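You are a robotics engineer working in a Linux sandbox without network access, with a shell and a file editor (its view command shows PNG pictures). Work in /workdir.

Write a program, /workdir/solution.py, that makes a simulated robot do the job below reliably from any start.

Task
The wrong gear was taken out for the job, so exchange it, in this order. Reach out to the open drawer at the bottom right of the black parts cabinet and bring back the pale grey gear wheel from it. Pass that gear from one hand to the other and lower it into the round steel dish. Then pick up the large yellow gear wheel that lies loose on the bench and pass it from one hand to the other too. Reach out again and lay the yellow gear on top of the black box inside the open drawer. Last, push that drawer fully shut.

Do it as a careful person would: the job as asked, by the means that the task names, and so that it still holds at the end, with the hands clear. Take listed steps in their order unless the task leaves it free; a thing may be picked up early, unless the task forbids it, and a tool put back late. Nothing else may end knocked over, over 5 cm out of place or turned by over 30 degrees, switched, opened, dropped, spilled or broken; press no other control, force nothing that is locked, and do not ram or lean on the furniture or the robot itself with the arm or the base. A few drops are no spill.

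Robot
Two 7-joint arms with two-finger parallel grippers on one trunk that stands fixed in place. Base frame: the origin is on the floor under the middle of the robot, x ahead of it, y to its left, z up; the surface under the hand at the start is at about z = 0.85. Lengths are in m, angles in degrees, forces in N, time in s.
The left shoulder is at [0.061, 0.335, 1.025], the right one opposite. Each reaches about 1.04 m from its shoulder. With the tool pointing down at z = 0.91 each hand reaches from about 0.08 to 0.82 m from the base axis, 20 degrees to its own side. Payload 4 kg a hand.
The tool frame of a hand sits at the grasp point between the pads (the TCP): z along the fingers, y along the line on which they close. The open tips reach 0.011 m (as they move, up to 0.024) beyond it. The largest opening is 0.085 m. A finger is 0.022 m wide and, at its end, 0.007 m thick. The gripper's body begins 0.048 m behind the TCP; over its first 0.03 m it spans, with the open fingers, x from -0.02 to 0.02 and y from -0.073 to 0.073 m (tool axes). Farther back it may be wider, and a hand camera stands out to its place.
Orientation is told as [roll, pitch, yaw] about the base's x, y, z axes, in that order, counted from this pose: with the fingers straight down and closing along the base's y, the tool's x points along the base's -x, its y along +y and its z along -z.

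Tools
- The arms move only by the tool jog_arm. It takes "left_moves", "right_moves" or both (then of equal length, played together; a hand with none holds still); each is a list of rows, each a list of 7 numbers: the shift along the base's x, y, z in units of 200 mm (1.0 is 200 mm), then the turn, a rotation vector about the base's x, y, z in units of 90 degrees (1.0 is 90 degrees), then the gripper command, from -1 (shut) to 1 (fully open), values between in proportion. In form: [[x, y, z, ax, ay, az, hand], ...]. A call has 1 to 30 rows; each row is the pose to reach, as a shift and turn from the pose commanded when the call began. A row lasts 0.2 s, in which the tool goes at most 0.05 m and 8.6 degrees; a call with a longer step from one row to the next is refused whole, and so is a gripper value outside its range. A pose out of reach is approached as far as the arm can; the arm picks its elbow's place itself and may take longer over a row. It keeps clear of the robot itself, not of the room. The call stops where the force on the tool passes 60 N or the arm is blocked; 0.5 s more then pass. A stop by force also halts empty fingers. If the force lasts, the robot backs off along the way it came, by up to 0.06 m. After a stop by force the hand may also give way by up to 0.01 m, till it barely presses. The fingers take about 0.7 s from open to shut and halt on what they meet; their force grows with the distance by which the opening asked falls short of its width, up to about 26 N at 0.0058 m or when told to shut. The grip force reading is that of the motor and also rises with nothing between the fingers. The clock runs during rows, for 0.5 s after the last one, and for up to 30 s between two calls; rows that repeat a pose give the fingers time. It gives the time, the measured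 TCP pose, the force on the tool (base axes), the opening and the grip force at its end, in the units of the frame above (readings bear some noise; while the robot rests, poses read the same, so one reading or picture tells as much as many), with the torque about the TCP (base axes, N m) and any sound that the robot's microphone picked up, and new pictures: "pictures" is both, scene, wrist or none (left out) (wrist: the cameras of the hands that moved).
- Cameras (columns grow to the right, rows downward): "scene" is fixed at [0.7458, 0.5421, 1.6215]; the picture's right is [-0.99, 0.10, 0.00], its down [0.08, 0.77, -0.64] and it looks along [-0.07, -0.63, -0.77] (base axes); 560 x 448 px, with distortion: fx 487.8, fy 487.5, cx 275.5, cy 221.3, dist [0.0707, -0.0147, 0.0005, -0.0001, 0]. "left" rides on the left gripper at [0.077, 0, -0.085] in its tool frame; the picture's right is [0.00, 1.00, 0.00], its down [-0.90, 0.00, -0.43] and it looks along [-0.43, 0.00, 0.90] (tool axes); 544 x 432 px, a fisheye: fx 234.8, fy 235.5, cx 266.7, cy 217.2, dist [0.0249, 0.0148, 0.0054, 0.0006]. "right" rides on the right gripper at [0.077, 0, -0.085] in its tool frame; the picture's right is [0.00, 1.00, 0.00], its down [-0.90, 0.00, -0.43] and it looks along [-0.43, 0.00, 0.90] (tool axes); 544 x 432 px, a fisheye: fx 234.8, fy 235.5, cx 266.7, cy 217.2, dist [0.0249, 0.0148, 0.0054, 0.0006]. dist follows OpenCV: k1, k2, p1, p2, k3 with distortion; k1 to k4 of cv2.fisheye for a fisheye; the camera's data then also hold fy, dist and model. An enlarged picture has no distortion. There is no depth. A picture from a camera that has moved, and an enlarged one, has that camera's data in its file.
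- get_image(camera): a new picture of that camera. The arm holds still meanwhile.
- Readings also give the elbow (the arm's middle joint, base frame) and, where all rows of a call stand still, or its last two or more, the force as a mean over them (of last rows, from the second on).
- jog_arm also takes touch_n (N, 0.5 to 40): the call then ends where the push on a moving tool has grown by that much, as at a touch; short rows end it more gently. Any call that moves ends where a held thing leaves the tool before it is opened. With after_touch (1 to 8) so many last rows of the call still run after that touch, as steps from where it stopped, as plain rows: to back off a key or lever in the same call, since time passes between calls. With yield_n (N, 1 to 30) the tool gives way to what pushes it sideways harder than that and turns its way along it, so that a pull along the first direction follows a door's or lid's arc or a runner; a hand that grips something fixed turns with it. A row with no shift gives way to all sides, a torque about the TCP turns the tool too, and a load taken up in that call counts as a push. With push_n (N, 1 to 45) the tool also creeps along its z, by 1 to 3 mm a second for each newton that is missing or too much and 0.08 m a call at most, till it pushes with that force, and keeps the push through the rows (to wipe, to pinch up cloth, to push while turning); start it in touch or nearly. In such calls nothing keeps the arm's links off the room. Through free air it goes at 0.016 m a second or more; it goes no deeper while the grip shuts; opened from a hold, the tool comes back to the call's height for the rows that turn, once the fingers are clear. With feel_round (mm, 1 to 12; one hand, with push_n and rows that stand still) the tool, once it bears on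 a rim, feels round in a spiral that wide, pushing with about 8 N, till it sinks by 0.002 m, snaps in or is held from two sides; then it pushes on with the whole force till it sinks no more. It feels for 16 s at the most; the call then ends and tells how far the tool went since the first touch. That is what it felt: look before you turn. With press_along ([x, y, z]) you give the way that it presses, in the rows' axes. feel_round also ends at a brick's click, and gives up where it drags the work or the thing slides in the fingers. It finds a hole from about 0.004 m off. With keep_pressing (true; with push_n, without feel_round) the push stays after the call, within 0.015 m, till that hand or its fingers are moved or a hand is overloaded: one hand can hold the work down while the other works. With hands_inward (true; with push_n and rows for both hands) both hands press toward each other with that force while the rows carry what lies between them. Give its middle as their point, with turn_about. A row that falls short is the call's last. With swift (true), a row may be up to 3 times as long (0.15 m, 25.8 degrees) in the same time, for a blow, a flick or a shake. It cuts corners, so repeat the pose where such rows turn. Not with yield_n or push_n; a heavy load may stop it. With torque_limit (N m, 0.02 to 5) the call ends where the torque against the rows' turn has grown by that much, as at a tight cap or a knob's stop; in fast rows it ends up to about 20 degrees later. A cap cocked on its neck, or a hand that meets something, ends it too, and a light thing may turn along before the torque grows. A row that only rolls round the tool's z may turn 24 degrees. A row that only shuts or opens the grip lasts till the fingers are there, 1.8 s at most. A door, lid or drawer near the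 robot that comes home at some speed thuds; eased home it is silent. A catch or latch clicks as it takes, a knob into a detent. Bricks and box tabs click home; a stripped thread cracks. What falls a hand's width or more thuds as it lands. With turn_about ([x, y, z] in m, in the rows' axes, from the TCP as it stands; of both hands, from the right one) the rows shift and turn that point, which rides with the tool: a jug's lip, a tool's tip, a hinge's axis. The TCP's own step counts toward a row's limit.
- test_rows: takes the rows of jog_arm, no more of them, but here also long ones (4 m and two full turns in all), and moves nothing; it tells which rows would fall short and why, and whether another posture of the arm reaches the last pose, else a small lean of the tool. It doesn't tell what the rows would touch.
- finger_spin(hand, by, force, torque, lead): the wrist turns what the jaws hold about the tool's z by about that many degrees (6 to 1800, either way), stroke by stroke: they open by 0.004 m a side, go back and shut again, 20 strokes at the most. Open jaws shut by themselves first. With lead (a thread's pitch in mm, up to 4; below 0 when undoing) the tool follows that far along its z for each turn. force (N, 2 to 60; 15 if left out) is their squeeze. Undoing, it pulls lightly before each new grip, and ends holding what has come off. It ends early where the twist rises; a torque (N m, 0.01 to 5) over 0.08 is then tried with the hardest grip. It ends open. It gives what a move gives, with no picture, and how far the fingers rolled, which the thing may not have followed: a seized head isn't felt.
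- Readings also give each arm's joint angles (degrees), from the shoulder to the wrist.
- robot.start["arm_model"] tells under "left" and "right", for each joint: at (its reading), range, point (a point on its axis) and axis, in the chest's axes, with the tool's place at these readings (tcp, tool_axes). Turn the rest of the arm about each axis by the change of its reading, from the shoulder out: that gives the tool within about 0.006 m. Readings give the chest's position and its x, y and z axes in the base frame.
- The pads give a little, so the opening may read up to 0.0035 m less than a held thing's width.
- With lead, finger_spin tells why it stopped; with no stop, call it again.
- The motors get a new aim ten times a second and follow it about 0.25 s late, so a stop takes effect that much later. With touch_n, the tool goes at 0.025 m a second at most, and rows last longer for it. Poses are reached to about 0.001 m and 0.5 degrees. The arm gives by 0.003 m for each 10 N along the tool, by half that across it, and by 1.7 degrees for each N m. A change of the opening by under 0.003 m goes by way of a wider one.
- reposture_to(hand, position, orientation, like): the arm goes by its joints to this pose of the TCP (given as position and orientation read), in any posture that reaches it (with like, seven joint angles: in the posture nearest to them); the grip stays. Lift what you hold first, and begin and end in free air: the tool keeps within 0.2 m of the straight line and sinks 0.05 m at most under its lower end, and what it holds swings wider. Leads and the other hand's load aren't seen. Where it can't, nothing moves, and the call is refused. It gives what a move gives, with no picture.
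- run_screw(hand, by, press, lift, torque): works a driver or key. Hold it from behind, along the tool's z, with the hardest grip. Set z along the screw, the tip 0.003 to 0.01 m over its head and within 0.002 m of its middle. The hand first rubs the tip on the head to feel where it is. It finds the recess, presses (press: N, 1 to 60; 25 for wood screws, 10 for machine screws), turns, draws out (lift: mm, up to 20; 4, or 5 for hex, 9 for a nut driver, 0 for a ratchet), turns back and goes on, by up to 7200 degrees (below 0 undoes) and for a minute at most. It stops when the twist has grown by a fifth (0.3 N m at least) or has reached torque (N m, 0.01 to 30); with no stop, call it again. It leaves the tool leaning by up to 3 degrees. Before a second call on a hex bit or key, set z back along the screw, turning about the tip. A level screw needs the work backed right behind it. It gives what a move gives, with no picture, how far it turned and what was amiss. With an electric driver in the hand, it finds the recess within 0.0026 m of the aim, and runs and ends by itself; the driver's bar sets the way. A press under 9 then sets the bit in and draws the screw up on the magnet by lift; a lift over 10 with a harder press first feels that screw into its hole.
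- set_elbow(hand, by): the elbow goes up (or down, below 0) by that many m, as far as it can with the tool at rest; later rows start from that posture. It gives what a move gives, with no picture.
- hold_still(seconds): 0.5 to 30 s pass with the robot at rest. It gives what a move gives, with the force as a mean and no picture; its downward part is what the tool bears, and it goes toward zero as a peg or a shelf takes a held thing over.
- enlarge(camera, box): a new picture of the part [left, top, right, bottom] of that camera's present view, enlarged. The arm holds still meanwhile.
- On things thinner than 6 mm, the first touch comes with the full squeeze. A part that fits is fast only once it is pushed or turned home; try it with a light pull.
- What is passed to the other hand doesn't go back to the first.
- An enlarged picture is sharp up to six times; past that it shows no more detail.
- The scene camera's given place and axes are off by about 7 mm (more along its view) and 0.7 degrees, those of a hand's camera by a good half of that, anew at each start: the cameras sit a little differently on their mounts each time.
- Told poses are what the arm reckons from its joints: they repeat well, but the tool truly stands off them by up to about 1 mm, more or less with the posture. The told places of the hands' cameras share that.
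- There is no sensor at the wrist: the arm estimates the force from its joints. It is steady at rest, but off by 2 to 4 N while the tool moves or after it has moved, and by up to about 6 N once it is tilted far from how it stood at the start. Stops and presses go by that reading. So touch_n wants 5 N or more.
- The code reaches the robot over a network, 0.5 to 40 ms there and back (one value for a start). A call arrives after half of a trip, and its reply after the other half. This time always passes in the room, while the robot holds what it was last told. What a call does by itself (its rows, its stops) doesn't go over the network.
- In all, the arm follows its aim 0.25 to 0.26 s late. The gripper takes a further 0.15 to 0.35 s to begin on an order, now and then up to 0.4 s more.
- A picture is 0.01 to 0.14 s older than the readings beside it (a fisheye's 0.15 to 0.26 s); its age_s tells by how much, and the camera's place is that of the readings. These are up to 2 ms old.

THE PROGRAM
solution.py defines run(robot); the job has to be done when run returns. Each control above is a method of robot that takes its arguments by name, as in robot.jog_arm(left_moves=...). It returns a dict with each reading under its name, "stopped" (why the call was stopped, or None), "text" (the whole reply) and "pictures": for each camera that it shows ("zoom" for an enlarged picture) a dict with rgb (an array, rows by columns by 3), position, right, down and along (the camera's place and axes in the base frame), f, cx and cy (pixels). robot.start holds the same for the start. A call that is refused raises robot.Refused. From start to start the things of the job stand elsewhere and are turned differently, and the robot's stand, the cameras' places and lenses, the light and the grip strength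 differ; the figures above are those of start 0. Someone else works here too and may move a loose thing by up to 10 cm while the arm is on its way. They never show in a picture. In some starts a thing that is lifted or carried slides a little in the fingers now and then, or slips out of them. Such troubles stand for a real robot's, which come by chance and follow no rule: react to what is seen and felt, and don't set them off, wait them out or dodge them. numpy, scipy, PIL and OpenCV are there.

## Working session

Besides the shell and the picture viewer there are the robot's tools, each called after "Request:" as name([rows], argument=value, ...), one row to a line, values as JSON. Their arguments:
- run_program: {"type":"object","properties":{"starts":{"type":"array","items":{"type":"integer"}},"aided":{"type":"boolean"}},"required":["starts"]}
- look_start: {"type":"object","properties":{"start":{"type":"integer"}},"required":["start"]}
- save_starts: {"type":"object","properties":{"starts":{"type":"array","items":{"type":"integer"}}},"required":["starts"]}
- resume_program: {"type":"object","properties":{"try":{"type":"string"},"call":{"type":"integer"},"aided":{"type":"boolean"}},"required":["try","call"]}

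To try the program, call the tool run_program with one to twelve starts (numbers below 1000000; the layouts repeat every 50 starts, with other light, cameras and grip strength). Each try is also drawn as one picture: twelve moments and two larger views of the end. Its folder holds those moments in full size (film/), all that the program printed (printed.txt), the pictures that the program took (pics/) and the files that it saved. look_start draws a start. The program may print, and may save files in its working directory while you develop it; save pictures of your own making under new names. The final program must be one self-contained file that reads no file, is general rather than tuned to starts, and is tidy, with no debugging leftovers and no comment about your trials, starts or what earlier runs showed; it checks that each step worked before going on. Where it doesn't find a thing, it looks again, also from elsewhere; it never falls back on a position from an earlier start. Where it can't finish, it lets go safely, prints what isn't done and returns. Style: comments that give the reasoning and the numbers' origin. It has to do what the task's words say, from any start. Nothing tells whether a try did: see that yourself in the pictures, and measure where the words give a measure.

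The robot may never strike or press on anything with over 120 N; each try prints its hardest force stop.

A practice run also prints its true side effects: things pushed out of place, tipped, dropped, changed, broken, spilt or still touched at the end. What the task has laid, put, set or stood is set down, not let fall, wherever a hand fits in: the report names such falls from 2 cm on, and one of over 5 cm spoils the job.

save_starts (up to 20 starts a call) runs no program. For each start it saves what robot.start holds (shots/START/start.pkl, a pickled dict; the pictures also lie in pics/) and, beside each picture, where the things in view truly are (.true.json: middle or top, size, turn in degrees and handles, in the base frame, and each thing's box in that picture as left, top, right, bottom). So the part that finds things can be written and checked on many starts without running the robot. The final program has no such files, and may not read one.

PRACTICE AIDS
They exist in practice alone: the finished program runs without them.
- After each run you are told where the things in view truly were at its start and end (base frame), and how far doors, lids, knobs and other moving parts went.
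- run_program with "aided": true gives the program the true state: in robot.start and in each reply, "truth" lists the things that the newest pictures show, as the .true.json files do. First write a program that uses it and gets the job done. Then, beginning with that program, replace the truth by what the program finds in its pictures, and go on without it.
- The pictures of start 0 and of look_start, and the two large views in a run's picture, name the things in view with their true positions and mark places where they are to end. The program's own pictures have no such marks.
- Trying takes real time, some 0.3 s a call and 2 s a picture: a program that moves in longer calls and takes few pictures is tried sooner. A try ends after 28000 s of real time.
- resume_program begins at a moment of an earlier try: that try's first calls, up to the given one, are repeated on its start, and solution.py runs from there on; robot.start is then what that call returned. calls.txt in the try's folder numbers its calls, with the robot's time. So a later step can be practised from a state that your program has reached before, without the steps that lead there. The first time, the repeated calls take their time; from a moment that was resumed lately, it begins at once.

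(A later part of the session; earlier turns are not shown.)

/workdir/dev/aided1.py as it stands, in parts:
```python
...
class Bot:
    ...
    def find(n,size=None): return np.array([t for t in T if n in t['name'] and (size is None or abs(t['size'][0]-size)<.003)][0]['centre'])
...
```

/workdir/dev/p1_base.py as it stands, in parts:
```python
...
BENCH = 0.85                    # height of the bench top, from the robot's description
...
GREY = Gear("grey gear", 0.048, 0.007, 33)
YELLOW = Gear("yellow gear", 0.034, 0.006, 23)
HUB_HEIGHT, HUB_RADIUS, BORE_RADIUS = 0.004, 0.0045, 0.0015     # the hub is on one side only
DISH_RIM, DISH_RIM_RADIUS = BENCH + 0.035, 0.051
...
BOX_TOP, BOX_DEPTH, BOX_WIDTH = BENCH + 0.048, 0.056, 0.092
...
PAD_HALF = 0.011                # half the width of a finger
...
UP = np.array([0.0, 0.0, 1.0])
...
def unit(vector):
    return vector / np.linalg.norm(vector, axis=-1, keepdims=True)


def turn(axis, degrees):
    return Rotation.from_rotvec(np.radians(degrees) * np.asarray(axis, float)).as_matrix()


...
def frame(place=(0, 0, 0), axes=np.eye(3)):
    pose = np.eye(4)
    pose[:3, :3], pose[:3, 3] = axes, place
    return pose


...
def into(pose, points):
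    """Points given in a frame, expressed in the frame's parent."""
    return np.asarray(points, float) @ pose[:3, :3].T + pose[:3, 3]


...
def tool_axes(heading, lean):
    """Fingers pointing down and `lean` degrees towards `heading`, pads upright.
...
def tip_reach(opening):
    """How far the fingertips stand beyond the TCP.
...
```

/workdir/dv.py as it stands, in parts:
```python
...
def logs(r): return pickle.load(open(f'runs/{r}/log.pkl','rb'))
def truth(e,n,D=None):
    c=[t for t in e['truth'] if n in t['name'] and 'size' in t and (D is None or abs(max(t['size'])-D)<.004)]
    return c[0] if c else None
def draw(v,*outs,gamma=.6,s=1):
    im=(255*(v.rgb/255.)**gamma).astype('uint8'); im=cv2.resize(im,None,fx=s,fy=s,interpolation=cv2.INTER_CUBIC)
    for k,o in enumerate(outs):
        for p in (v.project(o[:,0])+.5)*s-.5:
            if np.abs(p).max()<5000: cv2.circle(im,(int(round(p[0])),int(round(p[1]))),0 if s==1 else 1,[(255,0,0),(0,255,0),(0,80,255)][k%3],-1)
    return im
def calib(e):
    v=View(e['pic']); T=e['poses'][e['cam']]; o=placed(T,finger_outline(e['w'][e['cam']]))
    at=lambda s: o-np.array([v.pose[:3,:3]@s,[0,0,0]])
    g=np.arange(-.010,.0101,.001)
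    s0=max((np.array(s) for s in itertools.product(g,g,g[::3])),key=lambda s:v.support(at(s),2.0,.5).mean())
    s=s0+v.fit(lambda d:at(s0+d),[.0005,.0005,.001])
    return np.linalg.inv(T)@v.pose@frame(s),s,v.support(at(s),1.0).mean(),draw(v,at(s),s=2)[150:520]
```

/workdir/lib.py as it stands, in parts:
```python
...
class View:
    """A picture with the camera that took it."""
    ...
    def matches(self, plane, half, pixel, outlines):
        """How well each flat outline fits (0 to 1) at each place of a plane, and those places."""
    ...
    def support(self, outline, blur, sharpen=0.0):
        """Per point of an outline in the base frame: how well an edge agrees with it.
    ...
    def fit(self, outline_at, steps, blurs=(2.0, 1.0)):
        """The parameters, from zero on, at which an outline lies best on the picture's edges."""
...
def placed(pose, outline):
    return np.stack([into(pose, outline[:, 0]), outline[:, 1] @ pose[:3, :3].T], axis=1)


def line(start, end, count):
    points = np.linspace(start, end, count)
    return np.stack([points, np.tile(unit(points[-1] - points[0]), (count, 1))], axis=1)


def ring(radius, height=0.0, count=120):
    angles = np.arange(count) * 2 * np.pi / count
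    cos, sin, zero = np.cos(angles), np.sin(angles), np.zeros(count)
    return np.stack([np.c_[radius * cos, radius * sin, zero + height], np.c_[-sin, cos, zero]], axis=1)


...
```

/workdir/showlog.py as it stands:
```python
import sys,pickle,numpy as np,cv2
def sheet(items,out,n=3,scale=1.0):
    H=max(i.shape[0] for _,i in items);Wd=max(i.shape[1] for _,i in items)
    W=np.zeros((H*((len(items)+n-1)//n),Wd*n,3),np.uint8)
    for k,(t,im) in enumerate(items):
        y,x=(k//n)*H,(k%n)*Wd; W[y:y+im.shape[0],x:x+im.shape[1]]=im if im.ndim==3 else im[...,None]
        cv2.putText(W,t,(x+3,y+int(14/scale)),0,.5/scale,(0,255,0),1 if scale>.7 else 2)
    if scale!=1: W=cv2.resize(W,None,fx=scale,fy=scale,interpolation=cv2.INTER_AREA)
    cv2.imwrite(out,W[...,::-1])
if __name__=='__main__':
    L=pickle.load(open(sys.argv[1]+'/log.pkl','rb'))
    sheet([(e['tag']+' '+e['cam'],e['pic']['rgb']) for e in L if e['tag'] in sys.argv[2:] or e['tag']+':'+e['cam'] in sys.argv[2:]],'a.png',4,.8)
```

View /workdir/a.png

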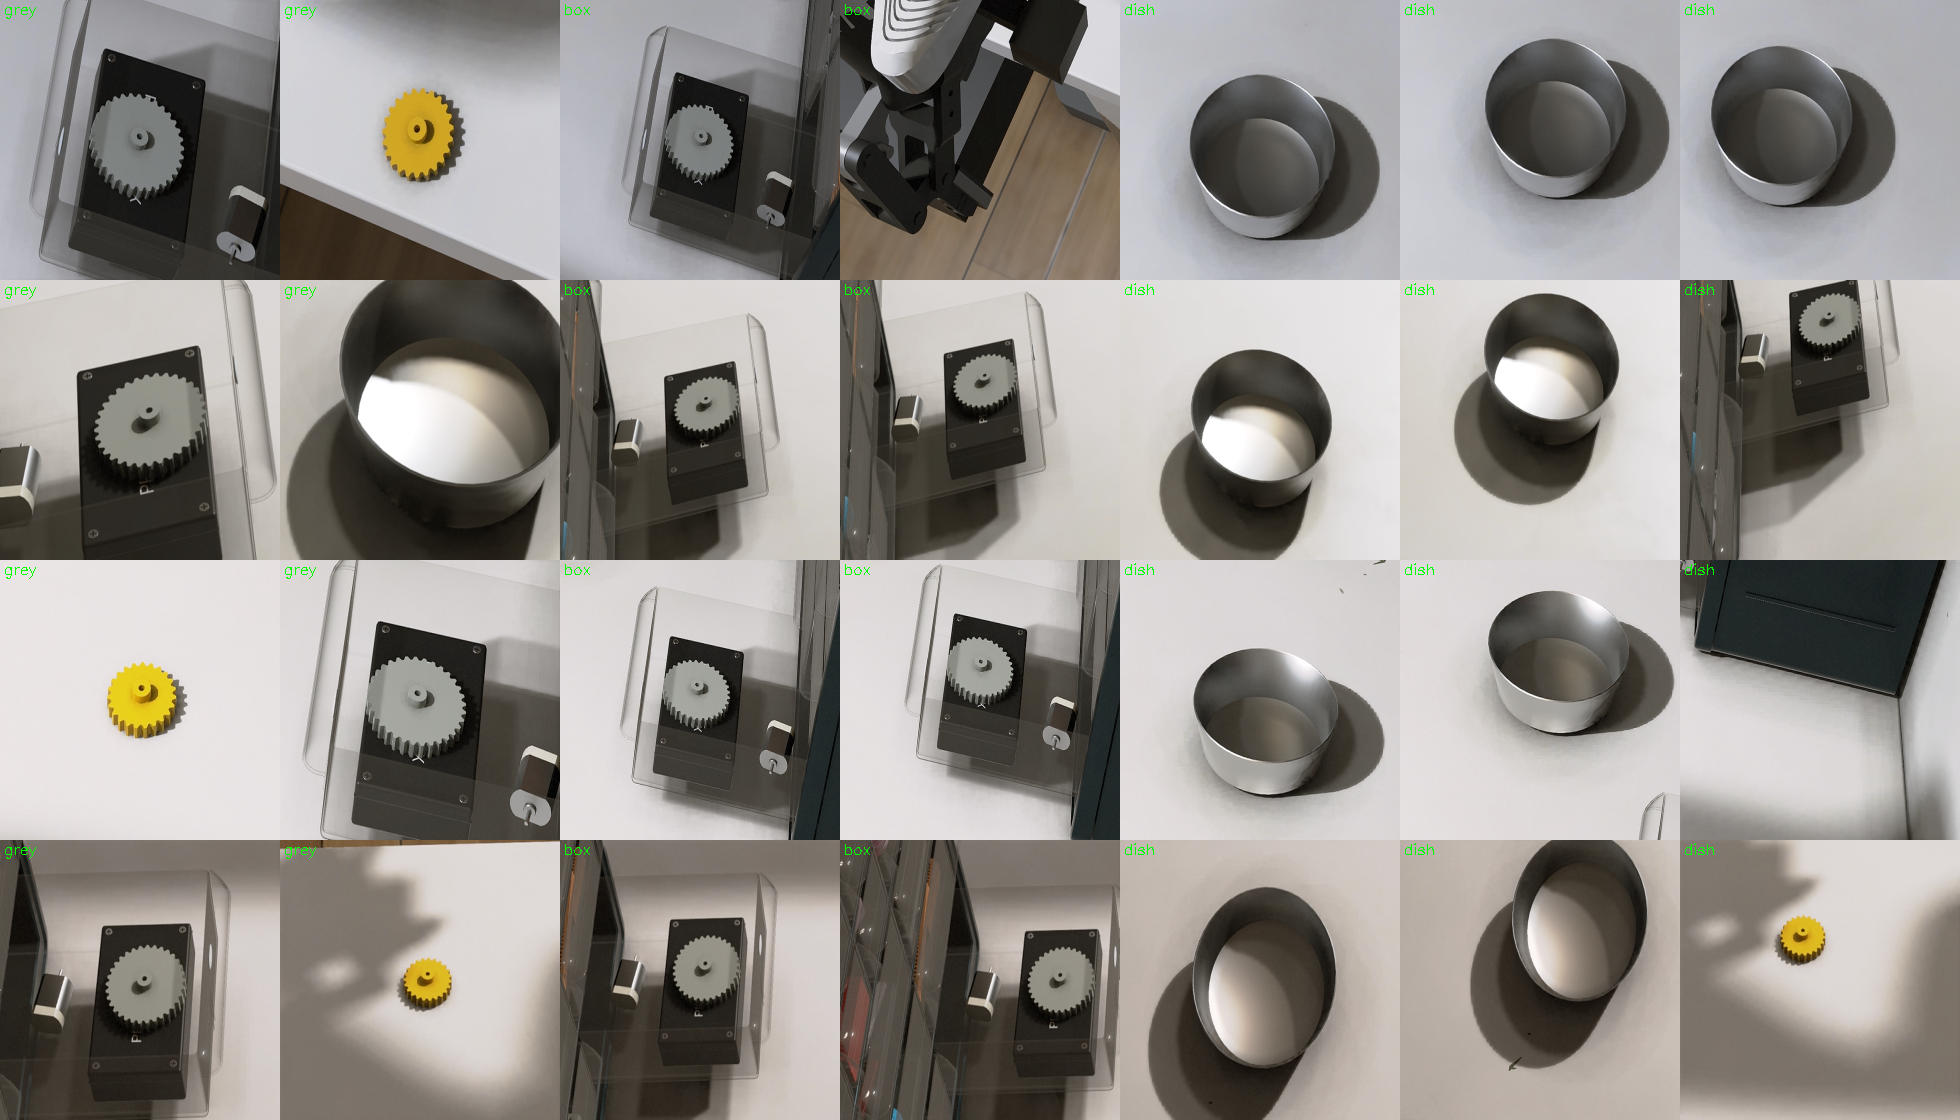

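```bash
cd /workdir && cat > dev/p2b_shapes.py <<'E'


def teeth(gear):
    """The toothed edge of one face. A tooth is 2 mm high; its tip is a third of the pitch wide."""
    outer, pitch = gear.diameter / 2, 2 * np.pi / gear.teeth
    root, tip = (r * np.array([np.cos(share * pitch), np.sin(share * pitch), 0])
                 for r, share in ((outer - 0.002, 0.43), (outer, 0.16)))
    flank = line(root, tip, 6)[1:-1:]
    tooth = np.vstack([flank, flank * (1, -1, 1), line(tip, tip * (1, -1, 1), 3)[1:2]])
    return np.vstack([placed(frame(axes=turn(UP, 360 * k / gear.teeth)), tooth) for k in range(gear.teeth)])


def box_outline():
    x, y = BOX_DEPTH / 2, BOX_WIDTH / 2
    half = np.vstack([line((x, -y, 0), (x, y, 0), 60), line((-x, y, 0), (x, y, 0), 40)])
    return np.vstack([half, half * (-1, -1, 1)])


# rough: outline for a whole picture; fine: for an enlarged one, tried at the angles
# in `turns` on a grid of `pixel`; sure: the least support that counts as a find.
Shape = namedtuple("Shape", "name rough fine turns pixel sure")
DISH = Shape("steel dish", ring(DISH_RIM_RADIUS), ring(DISH_RIM_RADIUS, count=240), [0], 0.0006, 0.7)
BOX = Shape("black box", box_outline(), box_outline(), range(-12, 13, 2), 0.0008, 0.6)
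SHAPE_OF = {gear: Shape(gear.name, ring(gear.diameter / 2 - 0.001), teeth(gear),
                        np.arange(6) * 60 / gear.teeth, 0.0003, 0.4) for gear in (GREY, YELLOW)}
HUB = np.vstack([ring(HUB_RADIUS, HUB_HEIGHT, 24), ring(BORE_RADIUS, HUB_HEIGHT, 24)])


def pinpoint(view, shape, guess, spread):
    """(support, pose) of a shape that lies flat within `spread` of a guessed place."""
    outlines = [placed(frame(axes=turn(UP, angle)), shape.fine) for angle in shape.turns]
    scores, points = view.matches(frame(guess), spread, shape.pixel, outlines)
    best, row, column = np.unravel_index(scores.argmax(), scores.shape)
    place = points[row, column]
    ray = unit(place - view.pose[:3, 3])

    def pose(change):
        return frame(place + (*change[:2], 0) + change[2] * ray, turn(UP, shape.turns[best] + change[3]))

    depth = 0.005 * np.linalg.norm(place - view.pose[:3, 3])
    found = pose(view.fit(lambda change: placed(pose(change), shape.fine), (0.0004, 0.0004, depth, 0.7)))
    return view.support(placed(found, shape.fine), 1.0).mean(), found
E
cat dev/p1_base.py dev/p2_vision.py dev/p2b_shapes.py > lib.py && cat > t3.py <<'E'
from dv import *
it=[]
for s in (11,25,28,20):
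    L=logs(f'009_start{s}')
    for e in L[3:]:
        v=View(e['pic']); sh={'grey':SHAPE_OF[GREY],'box':BOX,'dish':DISH}[e['tag']]
        t0=time.time(); sc,P=pinpoint(v,sh,e['at'],.025)
        ex=''
        if e['tag']=='grey':
            ex=f"hub {v.support(placed(P,HUB),1.).mean():.2f}"
            g=e['at']; ray=g-v.pose[:3,3]; g=g+ray*(BENCH+.006-g[2])/ray[2]
            s2,P2=pinpoint(v,SHAPE_OF[YELLOW],g,.025); ex+=f" yellow {s2:.2f} {P2[:3,3]} hub {v.support(placed(P2,HUB),1.).mean():.2f}"
        print(s,e['tag'],f'{sc:.2f}',P[:3,3],f'{np.degrees(np.arctan2(P[1,0],P[0,0])):.1f} {time.time()-t0:.1f}s',ex)
        it.append((e['tag']+f' {sc:.2f}',cv2.resize(draw(v,placed(P,sh.fine),s=2),(350,280),interpolation=cv2.INTER_AREA)))
sheet(it,'a.png',7,.8)
E
python3 t3.py
```

```text
11 grey 0.75 [ 0.782 -0.028  0.904] 9.8 0.3s hub 0.94 yellow 0.24 [ 0.781 -0.02   0.875] hub 0.02
11 grey 0.13 [ 0.54  -0.372  0.88 ] 8.4 0.2s hub 0.04 yellow 0.88 [ 0.507 -0.34   0.855] hub 0.95
11 box 0.76 [ 0.786 -0.025  0.895] 0.2 0.1s 
11 box 0.51 [ 0.267 -0.433  0.892] -0.3 0.1s 
11 dish 0.94 [0.534 0.055 0.886] 1.1 0.1s 
11 dish 0.95 [0.533 0.055 0.886] 1.9 0.1s 
11 dish 0.65 [0.567 0.055 0.879] 1.5 0.1s 
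25 grey 0.86 [0.823 0.111 0.898] 8.5 0.2s hub 0.74 yellow 0.17 [0.831 0.037 0.823] hub -0.07
25 grey 0.09 [0.609 0.287 0.918] 6.2 0.2s hub 0.00 yellow 0.08 [0.593 0.247 0.864] hub 0.08
25 box 0.85 [0.827 0.112 0.889] -0.7 0.1s 
25 box 0.82 [0.827 0.113 0.889] -0.8 0.1s 
25 dish 0.98 [0.55  0.257 0.873] -0.5 0.1s 
25 dish 0.82 [0.568 0.293 0.865] -2.6 0.1s 
25 dish 0.35 [0.859 0.172 0.882] 0.7 0.1s 
28 grey 0.17 [ 0.521 -0.064  0.832] -2.1 0.3s hub 0.05 yellow 0.83 [ 0.534 -0.089  0.858] hub 0.87
28 grey 0.75 [ 0.772 -0.006  0.903] 9.1 0.2s hub 0.88 yellow 0.22 [0.769 0.024 0.859] hub 0.02
28 box 0.80 [ 0.775 -0.003  0.894] -0.2 0.2s 
28 box 0.80 [ 0.775 -0.003  0.894] -0.3 0.1s 
28 dish 0.88 [0.642 0.201 0.886] 1.1 0.1s 
28 dish 0.39 [0.648 0.154 0.887] 0.5 0.1s 
28 dish 0.40 [ 0.948 -0.162  0.894] -0.2 0.1s 
20 grey 0.85 [ 0.806 -0.026  0.905] 9.4 0.2s hub 0.77 yellow 0.17 [ 0.805 -0.056  0.859] hub -0.05
20 grey 0.19 [ 0.608 -0.223  0.872] 0.5 0.2s hub -0.07 yellow 0.69 [ 0.61  -0.248  0.854] hub 0.72
20 box 0.76 [ 0.81  -0.026  0.894] -0.4 0.1s 
20 box 0.63 [ 0.863 -0.027  0.909] -0.7 0.1s 
20 dish 0.97 [0.69  0.318 0.894] 0.5 0.1s 
20 dish 0.82 [0.72  0.351 0.883] -1.2 0.1s 
20 dish 0.32 [ 0.59  -0.187  0.885] 0.9 0.1s 
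```

```bash
cd /workdir && python3 - <<'E'
s=open('dev/p2b_shapes.py').read()
s=s[:s.index('def pinpoint')]+'''def pinpoint(view, shape, planes, spread, tilting=False):
    """(support, pose) of a shape that lies about in one of these planes, within `spread` of its origin."""
    outlines = [placed(frame(axes=turn(UP, angle)), shape.fine) for angle in shape.turns]
    tried = []
    for plane in planes:
        scores, points = view.matches(plane, spread, shape.pixel, outlines)
        best, row, column = np.unravel_index(scores.argmax(), scores.shape)
        tried.append((scores.max(), frame(points[row, column], plane[:3, :3] @ turn(UP, shape.turns[best]))))
    rough = max(tried, key=lambda entry: entry[0])[1]
    ray = (rough[:3, 3] - view.pose[:3, 3]) @ rough[:3, :3]

    def pose(change):       # sideways, along the line of sight, about its own axis, and two tilts
        tilt = Rotation.from_rotvec(np.radians([*change[4:], 0])).as_matrix() if tilting else np.eye(3)
        return rough @ frame(change[2] * ray + (*change[:2], 0), tilt @ turn(UP, change[3]))

    steps = (0.0004, 0.0004, 0.006, 0.7) + (3, 3) * tilting
    found = pose(view.fit(lambda change: placed(pose(change), shape.fine), steps))
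    return view.support(placed(found, shape.fine), 1.0).mean(), found
'''
open('dev/p2b_shapes.py','w').write(s)
E
cat dev/p1_base.py dev/p2_vision.py dev/p2b_shapes.py > lib.py && cat > t4.py <<'E'
from dv import *
inv=np.linalg.inv
def tip_grip(gear,lean,beyond=0.0):
    t=np.radians(lean); h=gear.disc/2+beyond
    off=(min(h/max(np.tan(t),1e-6),2*PAD_HALF*np.cos(t))-h*np.tan(t))/2
    A=tool_axes(0,lean).T
    return frame(np.array([-PAD_HALF,0,tip_reach(gear.diameter)])+A@[off,0,h],A)
def side_grip(gear,lean=90):
    return frame([0,0,tip_reach(gear.diameter)-0.009],tool_axes(0,lean).T)
it=[]
for r in ('008_start0','008_start17'):
    L=logs(r); lens={L[i]['cam']:calib(L[i])[0] for i in (1,3)}
    lean=lambda e: np.degrees(np.arccos(-e['poses'][e['cam']][2,2]))
    jobs=[(i,GREY,tip_grip(GREY,lean(L[7]))) for i in (7,8,9,10)]+[(i,GREY,tip_grip(GREY,lean(L[17]),.002)) for i in (13,15,17)]
    if r=='008_start0': jobs+=[(i,YELLOW,tip_grip(YELLOW,lean(L[25]))) for i in (25,26,27,28)]+[(i,YELLOW,side_grip(YELLOW)) for i in (31,33,35)]
    for i,g,H in jobs:
        e=L[i]; T=e['poses'][e['cam']]; v=View(e['pic'],T@lens[e['cam']]); face=frame(UP*g.disc/2); t0=time.time()
        out=[]
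        for planes in ([T@H@face],[T@H@frame(UP*l,turn([0,1,0],a))@face for l in (-.008,-.004,0,.004,.008) for a in range(-30,31,6)]):
            sc,P=pinpoint(v,SHAPE_OF[g],planes,.014,True); hub=v.support(placed(P,HUB),1.).mean()
            G=inv(T@H)@P@inv(face); n=G[:3,2]
            out.append(f"{sc:.2f} hub {hub:.2f} d {G[:3,3]*1000} tilt {np.degrees(np.arcsin(n[:2])).round(1)} {time.time()-t0:.1f}s")
        t=truth(e,'gear wheel',g.diameter); W=P@inv(face)
        err=(into(W,UP*.002*(1 if hub>.3 else -1))-t['centre'])*1000 if t else None
        print(r[4:],e['tag'],*out,'err',err.round(1),'tilt',t['tilt'],round(np.degrees(np.arccos(W[2,2]*(1 if hub>.3 else -1)))),sep=' | ')
        it.append((e['tag']+f' {sc:.2f}',draw(v,placed(P,SHAPE_OF[g].fine),placed(P,HUB))[20:340,110:430]))
sheet(it,'a.png',7,.9)
E
python3 t4.py
```

```text
start0 | shut | 0.64 hub 0.72 d [-0.673 -0.066 -1.334] tilt [-2.   0.7] 0.2s | 0.64 hub 0.72 d [-0.673 -0.066 -1.334] tilt [-2.   0.7] 2.3s | err | [ 0.2  0.  -0.6] | tilt | 0 | 2
start0 | lift | 0.58 hub 0.46 d [-0.703 -0.023 -1.511] tilt [-3.2  0.8] 0.2s | 0.58 hub 0.46 d [-0.703 -0.023 -1.511] tilt [-3.2  0.8] 2.3s | err | [-0.1  0.6 -0.9] | tilt | 0 | 3
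start0 | meet | 0.75 hub 0.88 d [-0.518 -0.024 -2.343] tilt [0.1 0.7] 0.2s | 0.75 hub 0.88 d [-0.518 -0.024 -2.343] tilt [0.1 0.7] 2.3s | err | [-0.1  1.4 -0.4] | tilt | 104 | 104
start0 | meet2 | 0.69 hub 0.84 d [-0.594  0.099 -2.057] tilt [-2.  -2.9] 0.2s | 0.69 hub 0.84 d [-0.594  0.099 -2.057] tilt [-2.  -2.9] 2.1s | err | [ 0.   1.4 -0.6] | tilt | 104 | 105
start0 | passed | 0.73 hub 0.02 d [-0.475  0.026 -0.189] tilt [-0.1 -0.5] 0.2s | 0.73 hub 0.02 d [-0.475  0.026 -0.189] tilt [-0.1 -0.5] 2.1s | err | [ 1.  -0.4  0.2] | tilt | 104 | 104
start0 | carry | 0.77 hub 0.08 d [-0.196  0.068  0.134] tilt [-0.  -0.4] 0.1s | 0.77 hub 0.08 d [-0.196  0.068  0.134] tilt [-0.  -0.4] 2.0s | err | [ 0.2  0.6 -0.6] | tilt | 180 | 180
start0 | down | 0.76 hub 0.07 d [0.058 0.06  0.674] tilt [-0.  -0.4] 0.1s | 0.76 hub 0.07 d [0.058 0.06  0.674] tilt [-0.  -0.4] 2.0s | err | [ 0.7 -0.1 -0.1] | tilt | 180 | 180
start0 | shut | 0.63 hub 0.63 d [-0.491 -0.059 -2.831] tilt [ 2.6 -0.1] 0.1s | 0.63 hub 0.63 d [-0.499 -0.061 -2.855] tilt [ 2.7 -0.1] 1.3s | err | [-0.2  0.2 -3. ] | tilt | 0 | 3
start0 | lift | 0.77 hub 0.96 d [-0.222  0.006 -2.158] tilt [ 2.4 -0.7] 0.1s | 0.77 hub 0.96 d [-0.222  0.006 -2.158] tilt [ 2.4 -0.7] 1.3s | err | [-0.1  0.8 -2.4] | tilt | 0 | 2
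start0 | meet | 0.72 hub 0.13 d [ 0.288  0.028 -1.26 ] tilt [ 9.7 -0. ] 0.1s | 0.72 hub 0.11 d [ 0.28   0.036 -1.285] tilt [ 9.8 -0.3] 1.3s | err | [-1.7  4.  -3.5] | tilt | 50 | 126
start0 | meet2 | 0.71 hub 0.14 d [ 0.289  0.031 -1.26 ] tilt [9.6 0. ] 0.1s | 0.71 hub 0.11 d [ 0.28   0.043 -1.281] tilt [ 9.9 -0.4] 1.3s | err | [-2.1  3.7 -3.8] | tilt | 50 | 126
start0 | passed | 0.74 hub 0.82 d [ 1.244 -0.048  0.068] tilt [-0.2 -0.4] 0.1s | 0.74 hub 0.82 d [ 1.244 -0.048  0.068] tilt [-0.2 -0.4] 1.3s | err | [ 0.3 -1.  -0.1] | tilt | 49 | 49
start0 | carry | 0.55 hub 0.83 d [ 2.355 -0.015 -0.718] tilt [-0.6 -0.4] 0.1s | 0.55 hub 0.83 d [ 2.355 -0.015 -0.718] tilt [-0.6 -0.4] 1.3s | err | [ 1.   1.  -1.6] | tilt | 40 | 39
start0 | down | 0.66 hub 0.84 d [ 1.374 -0.03   0.06 ] tilt [-0.3 -0.4] 0.1s | 0.66 hub 0.84 d [ 1.374 -0.03   0.06 ] tilt [-0.3 -0.4] 1.3s | err | [ 1.   0.1 -0.6] | tilt | 39 | 39
start17 | shut | 0.62 hub 0.34 d [ 1.004  0.056 -0.872] tilt [-0.3  1.1] 0.1s | 0.62 hub 0.34 d [ 1.004  0.056 -0.872] tilt [-0.3  1.1] 2.0s | err | [0.8 0.5 0. ] | tilt | 0 | 1
start17 | lift | 0.67 hub 0.37 d [ 1.002  0.102 -1.186] tilt [-0.3  0.5] 0.1s | 0.67 hub 0.37 d [ 1.002  0.102 -1.186] tilt [-0.3  0.5] 2.0s | err | [ 0.6  0.7 -0.9] | tilt | 0 | 1
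start17 | meet | 0.69 hub 0.88 d [ 3.162  0.211 -5.17 ] tilt [ 1.6 -1.9] 0.2s | 0.69 hub 0.88 d [ 3.16   0.206 -5.213] tilt [ 1.6 -1.7] 2.0s | err | [ 1.   1.6 -0.3] | tilt | 107 | 107
start17 | meet2 | 0.69 hub 0.91 d [ 3.094 -0.013 -5.111] tilt [1.6 1. ] 0.1s | 0.69 hub 0.91 d [ 3.092 -0.006 -5.111] tilt [1.7 0.9] 2.0s | err | [ 0.8  0.5 -0.3] | tilt | 107 | 106
start17 | passed | 0.61 hub 0.00 d [-0.071  0.128 -3.182] tilt [-0.2 -2.2] 0.2s | 0.61 hub 0.00 d [-0.072  0.124 -3.174] tilt [-0.2 -2.1] 2.2s | err | [ 0.4 -2.4 -1.1] | tilt | 106 | 106
start17 | carry | 0.67 hub -0.04 d [ 0.642  0.193 -2.335] tilt [-0.3 -2.1] 0.2s | 0.67 hub -0.04 d [ 0.636  0.192 -2.341] tilt [-0.2 -2.1] 2.2s | err | [ 0.7 -0.4 -2.4] | tilt | 178 | 178
start17 | down | 0.64 hub -0.05 d [ 0.99   0.158 -1.795] tilt [ 0.2 -2. ] 0.2s | 0.64 hub -0.05 d [ 0.99   0.158 -1.795] tilt [ 0.2 -2. ] 2.2s | err | [ 0.1  0.7 -1.4] | tilt | 178 | 178
```

View /workdir/a.png

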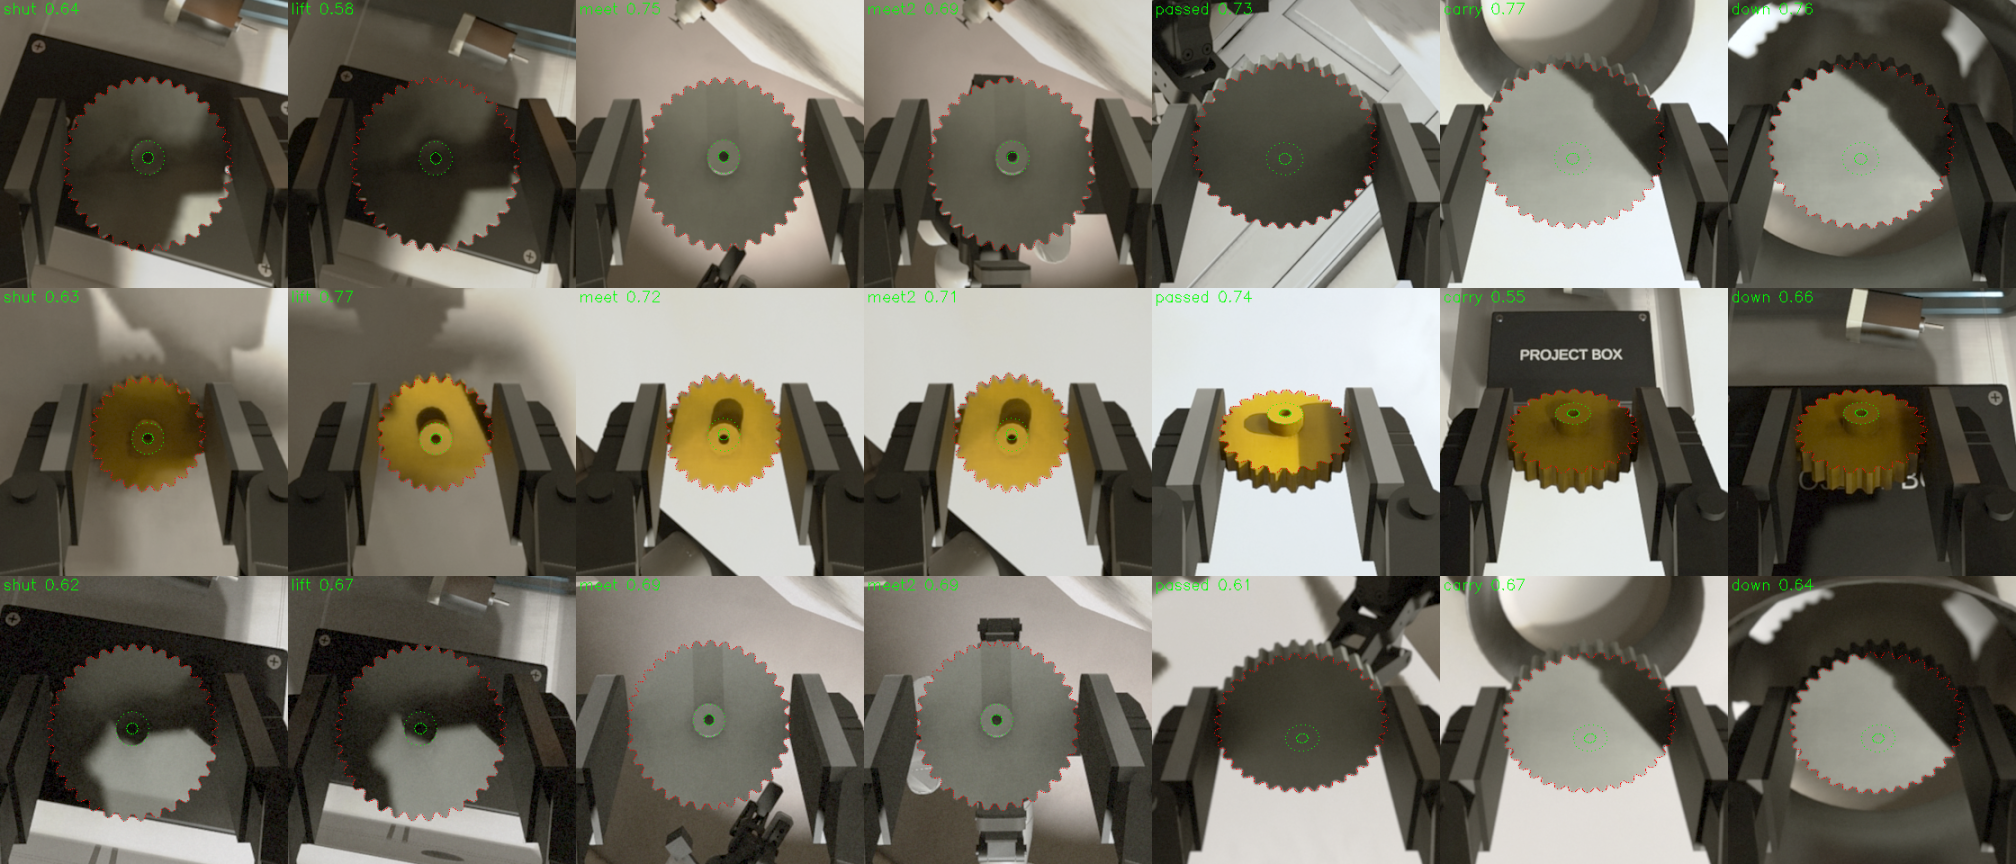

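```bash
cd /workdir && cat > dev/p2b_shapes.py <<'E'


def teeth(gear):
    """The toothed edge of one face. A tooth is 2 mm high; its tip is a third of the pitch wide."""
    outer, pitch = gear.diameter / 2 - TRIM, 2 * np.pi / gear.teeth
    root, tip = (radius * np.array([np.cos(share * pitch), np.sin(share * pitch), 0])
                 for radius, share in ((outer - 0.002, 0.43), (outer, 0.16)))
    flank = line(root, tip, 5)[1:-1]
    tooth = np.vstack([flank, flank * (1, -1, 1), line(tip, tip * (1, -1, 1), 3)[1:2]])
    return np.vstack([placed(frame(axes=turn(UP, 360 * k / gear.teeth)), tooth) for k in range(gear.teeth)])

import os
TRIM=float(os.environ.get('TRIM',0))
def box_outline():
    x, y = BOX_DEPTH / 2, BOX_WIDTH / 2
    half = np.vstack([line((x, -y, 0), (x, y, 0), 60), line((-x, y, 0), (x, y, 0), 40)])
    return np.vstack([half, half * (-1, -1, 1)])


# A thing's looks, with the origin in the middle of its top. rough: the outline for a whole
# picture. top, foot, marks: those for an enlarged one, tried at the angles in `turns` on a grid
# of `pixel`; only the near half of the foot shows. sure: the least support that counts as a find.
Shape = namedtuple("Shape", "name rough top foot marks turns pixel sure")
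NOTHING = np.zeros((0, 2, 3))
HUB = np.vstack([ring(HUB_RADIUS, HUB_HEIGHT, 30), ring(BORE_RADIUS, HUB_HEIGHT, 30)])
DISH = Shape("steel dish", ring(DISH_RIM_RADIUS), ring(DISH_RIM_RADIUS, count=240),
             ring(DISH_FOOT_RADIUS, BENCH - DISH_RIM), NOTHING, [0], 0.0006, 0.7)
BOX = Shape("black box", box_outline(), box_outline(), NOTHING, NOTHING, range(-12, 13, 2), 0.0008, 0.6)
SHAPE_OF = {gear: Shape(gear.name, ring(gear.diameter / 2 - 0.001), teeth(gear),
                        placed(frame(-gear.disc * UP), teeth(gear)), HUB,
                        np.arange(6) * 60 / gear.teeth, 0.0003, 0.4) for gear in (GREY, YELLOW)}


def showing(shape, eye):
    """The edges of a shape that show from a point in its own frame."""
    near = unit(shape.foot[:, 0, :2]) @ unit(eye[:2]) > 0.4
    return np.vstack([shape.top, shape.foot[near], shape.marks])


def pinpoint(view, shape, planes, spread, tilting=False):
    """(support, pose) of a shape whose top lies about in one of these planes, within `spread` of its origin."""
    tried = []
    for plane in planes:
        eye = into(np.linalg.inv(plane), view.pose[:3, 3])
        outlines = [placed(frame(axes=turn(UP, angle)), showing(shape, eye @ turn(UP, angle)))
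                    for angle in shape.turns]
        for outline in outlines:        # cast along the line of sight on to the plane
            outline[:, 0] = eye + (outline[:, 0] - eye) * eye[2] / (eye[2] - outline[:, :1, 2])
        scores, points = view.matches(plane, spread, shape.pixel, outlines)
        best, row, column = np.unravel_index(scores.argmax(), scores.shape)
        tried.append((scores.max(), frame(points[row, column], plane[:3, :3] @ turn(UP, shape.turns[best]))))
    rough = max(tried, key=lambda entry: entry[0])[1]
    eye = into(np.linalg.inv(rough), view.pose[:3, 3])
    outline = showing(shape, eye)

    def pose(change):       # sideways, along the line of sight, about its own axis, and two tilts
        tilt = Rotation.from_rotvec(np.radians([*change[4:], 0])).as_matrix() if tilting else np.eye(3)
        return rough @ frame(change[2] * eye + (*change[:2], 0), tilt @ turn(UP, change[3]))

    steps = (0.0004, 0.0004, 0.006, 0.7) + (3, 3) * tilting
    found = pose(view.fit(lambda change: placed(pose(change), outline), steps))
    return view.support(placed(found, shape.top), 1.0).mean(), found
E
sed -i 's/^DISH_FLOOR, DISH_FLOOR_RADIUS = .*/DISH_FLOOR, DISH_FOOT_RADIUS = BENCH + 0.004, 0.042/' dev/p1_base.py
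cat dev/p1_base.py dev/p2_vision.py dev/p2b_shapes.py > lib.py; sed -i 's/\.fine/.top/g' t4.py t3.py; sed -i 's/for planes in (\[T@H@face\],.*$/for planes in ([T@H@face],):/' t4.py; python3 t4.py | cut -c1-150; TRIM=.0002 python3 t4.py | sed -n 8,14p
cat > t5.py <<'E'
from dv import *
it=[]
for s in (11,25,28,20):
    L=logs(f'009_start{s}')
    for e in L[7:8]:
        v=View(e['pic']); sc,P=pinpoint(v,DISH,[frame(e['at'])],.04)
        it.append((f'{sc:.2f}',draw(v,placed(P,DISH.top),placed(P,DISH.foot),placed(P,ring(.04,-.031)))))
L=logs('008_start17'); e=L[20]; v=View(e['pic'],e['poses']['left']@calib(L[1])[0]); t=truth(e,'dish'); sc,P=pinpoint(v,DISH,[frame([*t['centre'][:2],DISH_RIM])],.02); print(P[:3,3],t)
it.append((f'{sc:.2f}',draw(v,placed(P,DISH.top),placed(P,DISH.foot),placed(P,ring(.04,-.031)))))
sheet(it,'a.png',3)
E
python3 t5.py
```

```text
start0 | shut | 0.64 hub 0.73 d [-0.806 -0.18  -0.509] tilt [0.4 3.2] 0.2s | err | [0.1 0.  0.2] | tilt | 0 | 3
start0 | lift | 0.58 hub 0.62 d [-0.894  0.009 -0.743] tilt [0.3 1. ] 0.2s | err | [-0.2  0.6 -0.1] | tilt | 0 | 1
start0 | meet | 0.77 hub 0.91 d [-0.529  0.052 -1.894] tilt [ 0.4 -0.6] 0.2s | err | [ 0.   1.  -0.5] | tilt | 104 | 105
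start0 | meet2 | 0.69 hub 0.89 d [-0.844  0.044 -1.047] tilt [ 1.2 -0.5] 0.2s | err | [ 0.3  0.4 -0.8] | tilt | 104 | 105
start0 | passed | 0.75 hub 0.02 d [-0.212  0.03   0.222] tilt [-0.4 -0.6] 0.2s | err | [ 0.6 -0.1  0.1] | tilt | 104 | 104
start0 | carry | 0.79 hub 0.09 d [-0.023  0.074  0.41 ] tilt [-0.2 -0.4] 0.2s | err | [ 0.3  0.6 -0.3] | tilt | 180 | 180
start0 | down | 0.79 hub 0.08 d [0.104 0.048 0.727] tilt [-0.1 -0.2] 0.2s | err | [ 0.7 -0.1 -0.1] | tilt | 180 | 180
start0 | shut | 0.64 hub 0.69 d [-0.448 -0.059 -2.609] tilt [1.8 0.1] 0.2s | err | [-0.2  0.2 -2.8] | tilt | 0 | 2
start0 | lift | 0.78 hub 0.98 d [-0.084 -0.035 -1.654] tilt [1.4 0.1] 0.2s | err | [ 0.1  0.8 -1.9] | tilt | 0 | 1
start0 | meet | 0.67 hub 0.82 d [-0.181 -0.086 -2.082] tilt [1.4 0.5] 0.2s | err | [-0.6  1.8 -1.5] | tilt | 50 | 50
start0 | meet2 | 0.66 hub 0.84 d [-0.182 -0.087 -2.075] tilt [1.4 0.4] 0.2s | err | [-1.   1.5 -1.8] | tilt | 50 | 50
start0 | passed | 0.77 hub 0.84 d [ 1.393 -0.079 -0.024] tilt [-0.1 -0.2] 0.2s | err | [ 0.2 -1.1 -0.3] | tilt | 49 | 49
start0 | carry | 0.55 hub 0.83 d [ 1.616 -0.037 -0.148] tilt [-0.5 -0.4] 0.2s | err | [ 0.8  0.9 -0.7] | tilt | 40 | 40
start0 | down | 0.67 hub 0.84 d [ 1.015 -0.055  0.302] tilt [-0.4 -0.4] 0.2s | err | [ 0.9  0.1 -0.2] | tilt | 39 | 39
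start17 | shut | 0.58 hub 0.24 d [0.843 0.015 0.299] tilt [5.  2.7] 0.2s | err | [ 0.5  0.3 -2.8] | tilt | 0 | 174
start17 | lift | 0.65 hub 0.24 d [ 0.855  0.082 -0.223] tilt [5.2 0.8] 0.2s | err | [ 0.3  0.6 -3.9] | tilt | 0 | 175
start17 | meet | 0.69 hub 0.87 d [ 3.104 -0.035 -5.132] tilt [2.5 2.1] 0.2s | err | [ 0.9  1.5 -0.4] | tilt | 107 | 105
start17 | meet2 | 0.71 hub 0.90 d [ 3.02  -0.093 -4.528] tilt [2.8 2.1] 0.2s | err | [ 0.8 -0.  -0.5] | tilt | 107 | 106
start17 | passed | 0.63 hub 0.00 d [ 0.07   0.188 -3.013] tilt [-0.2 -2.4] 0.2s | err | [ 0.5 -2.2 -1. ] | tilt | 106 | 107
start17 | carry | 0.68 hub -0.04 d [ 1.239  0.194 -1.576] tilt [-0.7 -2.1] 0.2s | err | [ 1.4 -0.4 -1.6] | tilt | 178 | 178
start17 | down | 0.66 hub -0.06 d [ 0.91   0.151 -1.849] tilt [ 0.2 -2.1] 0.2s | err | [ 0.   0.7 -1.4] | tilt | 178 | 178
start0 | shut | 0.63 hub 0.68 d [ 0.031 -0.01  -1.157] tilt [ 1.7 -0.1] 0.2s | err | [ 0.3  0.3 -1.3] | tilt | 0 | 2
start0 | lift | 0.78 hub 0.98 d [ 0.381  0.009 -0.278] tilt [1.4 0.1] 0.2s | err | [ 0.5  0.9 -0.6] | tilt | 0 | 1
start0 | meet | 0.66 hub 0.80 d [ 0.321 -0.048 -0.561] tilt [1.6 0.5] 0.2s | err | [ 0.5  1.  -0.7] | tilt | 50 | 50
start0 | meet2 | 0.66 hub 0.83 d [ 0.342 -0.041 -0.519] tilt [1.5 0.4] 0.2s | err | [ 0.1  0.7 -0.9] | tilt | 50 | 50
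start0 | passed | 0.76 hub 0.83 d [ 0.49  -0.077  0.676] tilt [-0.2 -0.3] 0.2s | err | [ 0.5 -0.9  0.8] | tilt | 49 | 49
start0 | carry | 0.56 hub 0.82 d [ 0.656 -0.046  0.588] tilt [-0.5 -0.3] 0.2s | err | [0.5 0.9 0.5] | tilt | 40 | 40
start0 | down | 0.67 hub 0.83 d [-0.068 -0.044  1.12 ] tilt [-0.4 -0.4] 0.2s | err | [0.6 0.1 1.2] | tilt | 39 | 39
[0.69  0.1   0.883] {'name': 'parts dish', 'centre': [0.689, 0.1, 0.867], 'size': [0.104, 0.101, 0.035], 'yaw': -163.0, 'tilt': 0, 'foot_top_z': [0.85, 0.885]}
```

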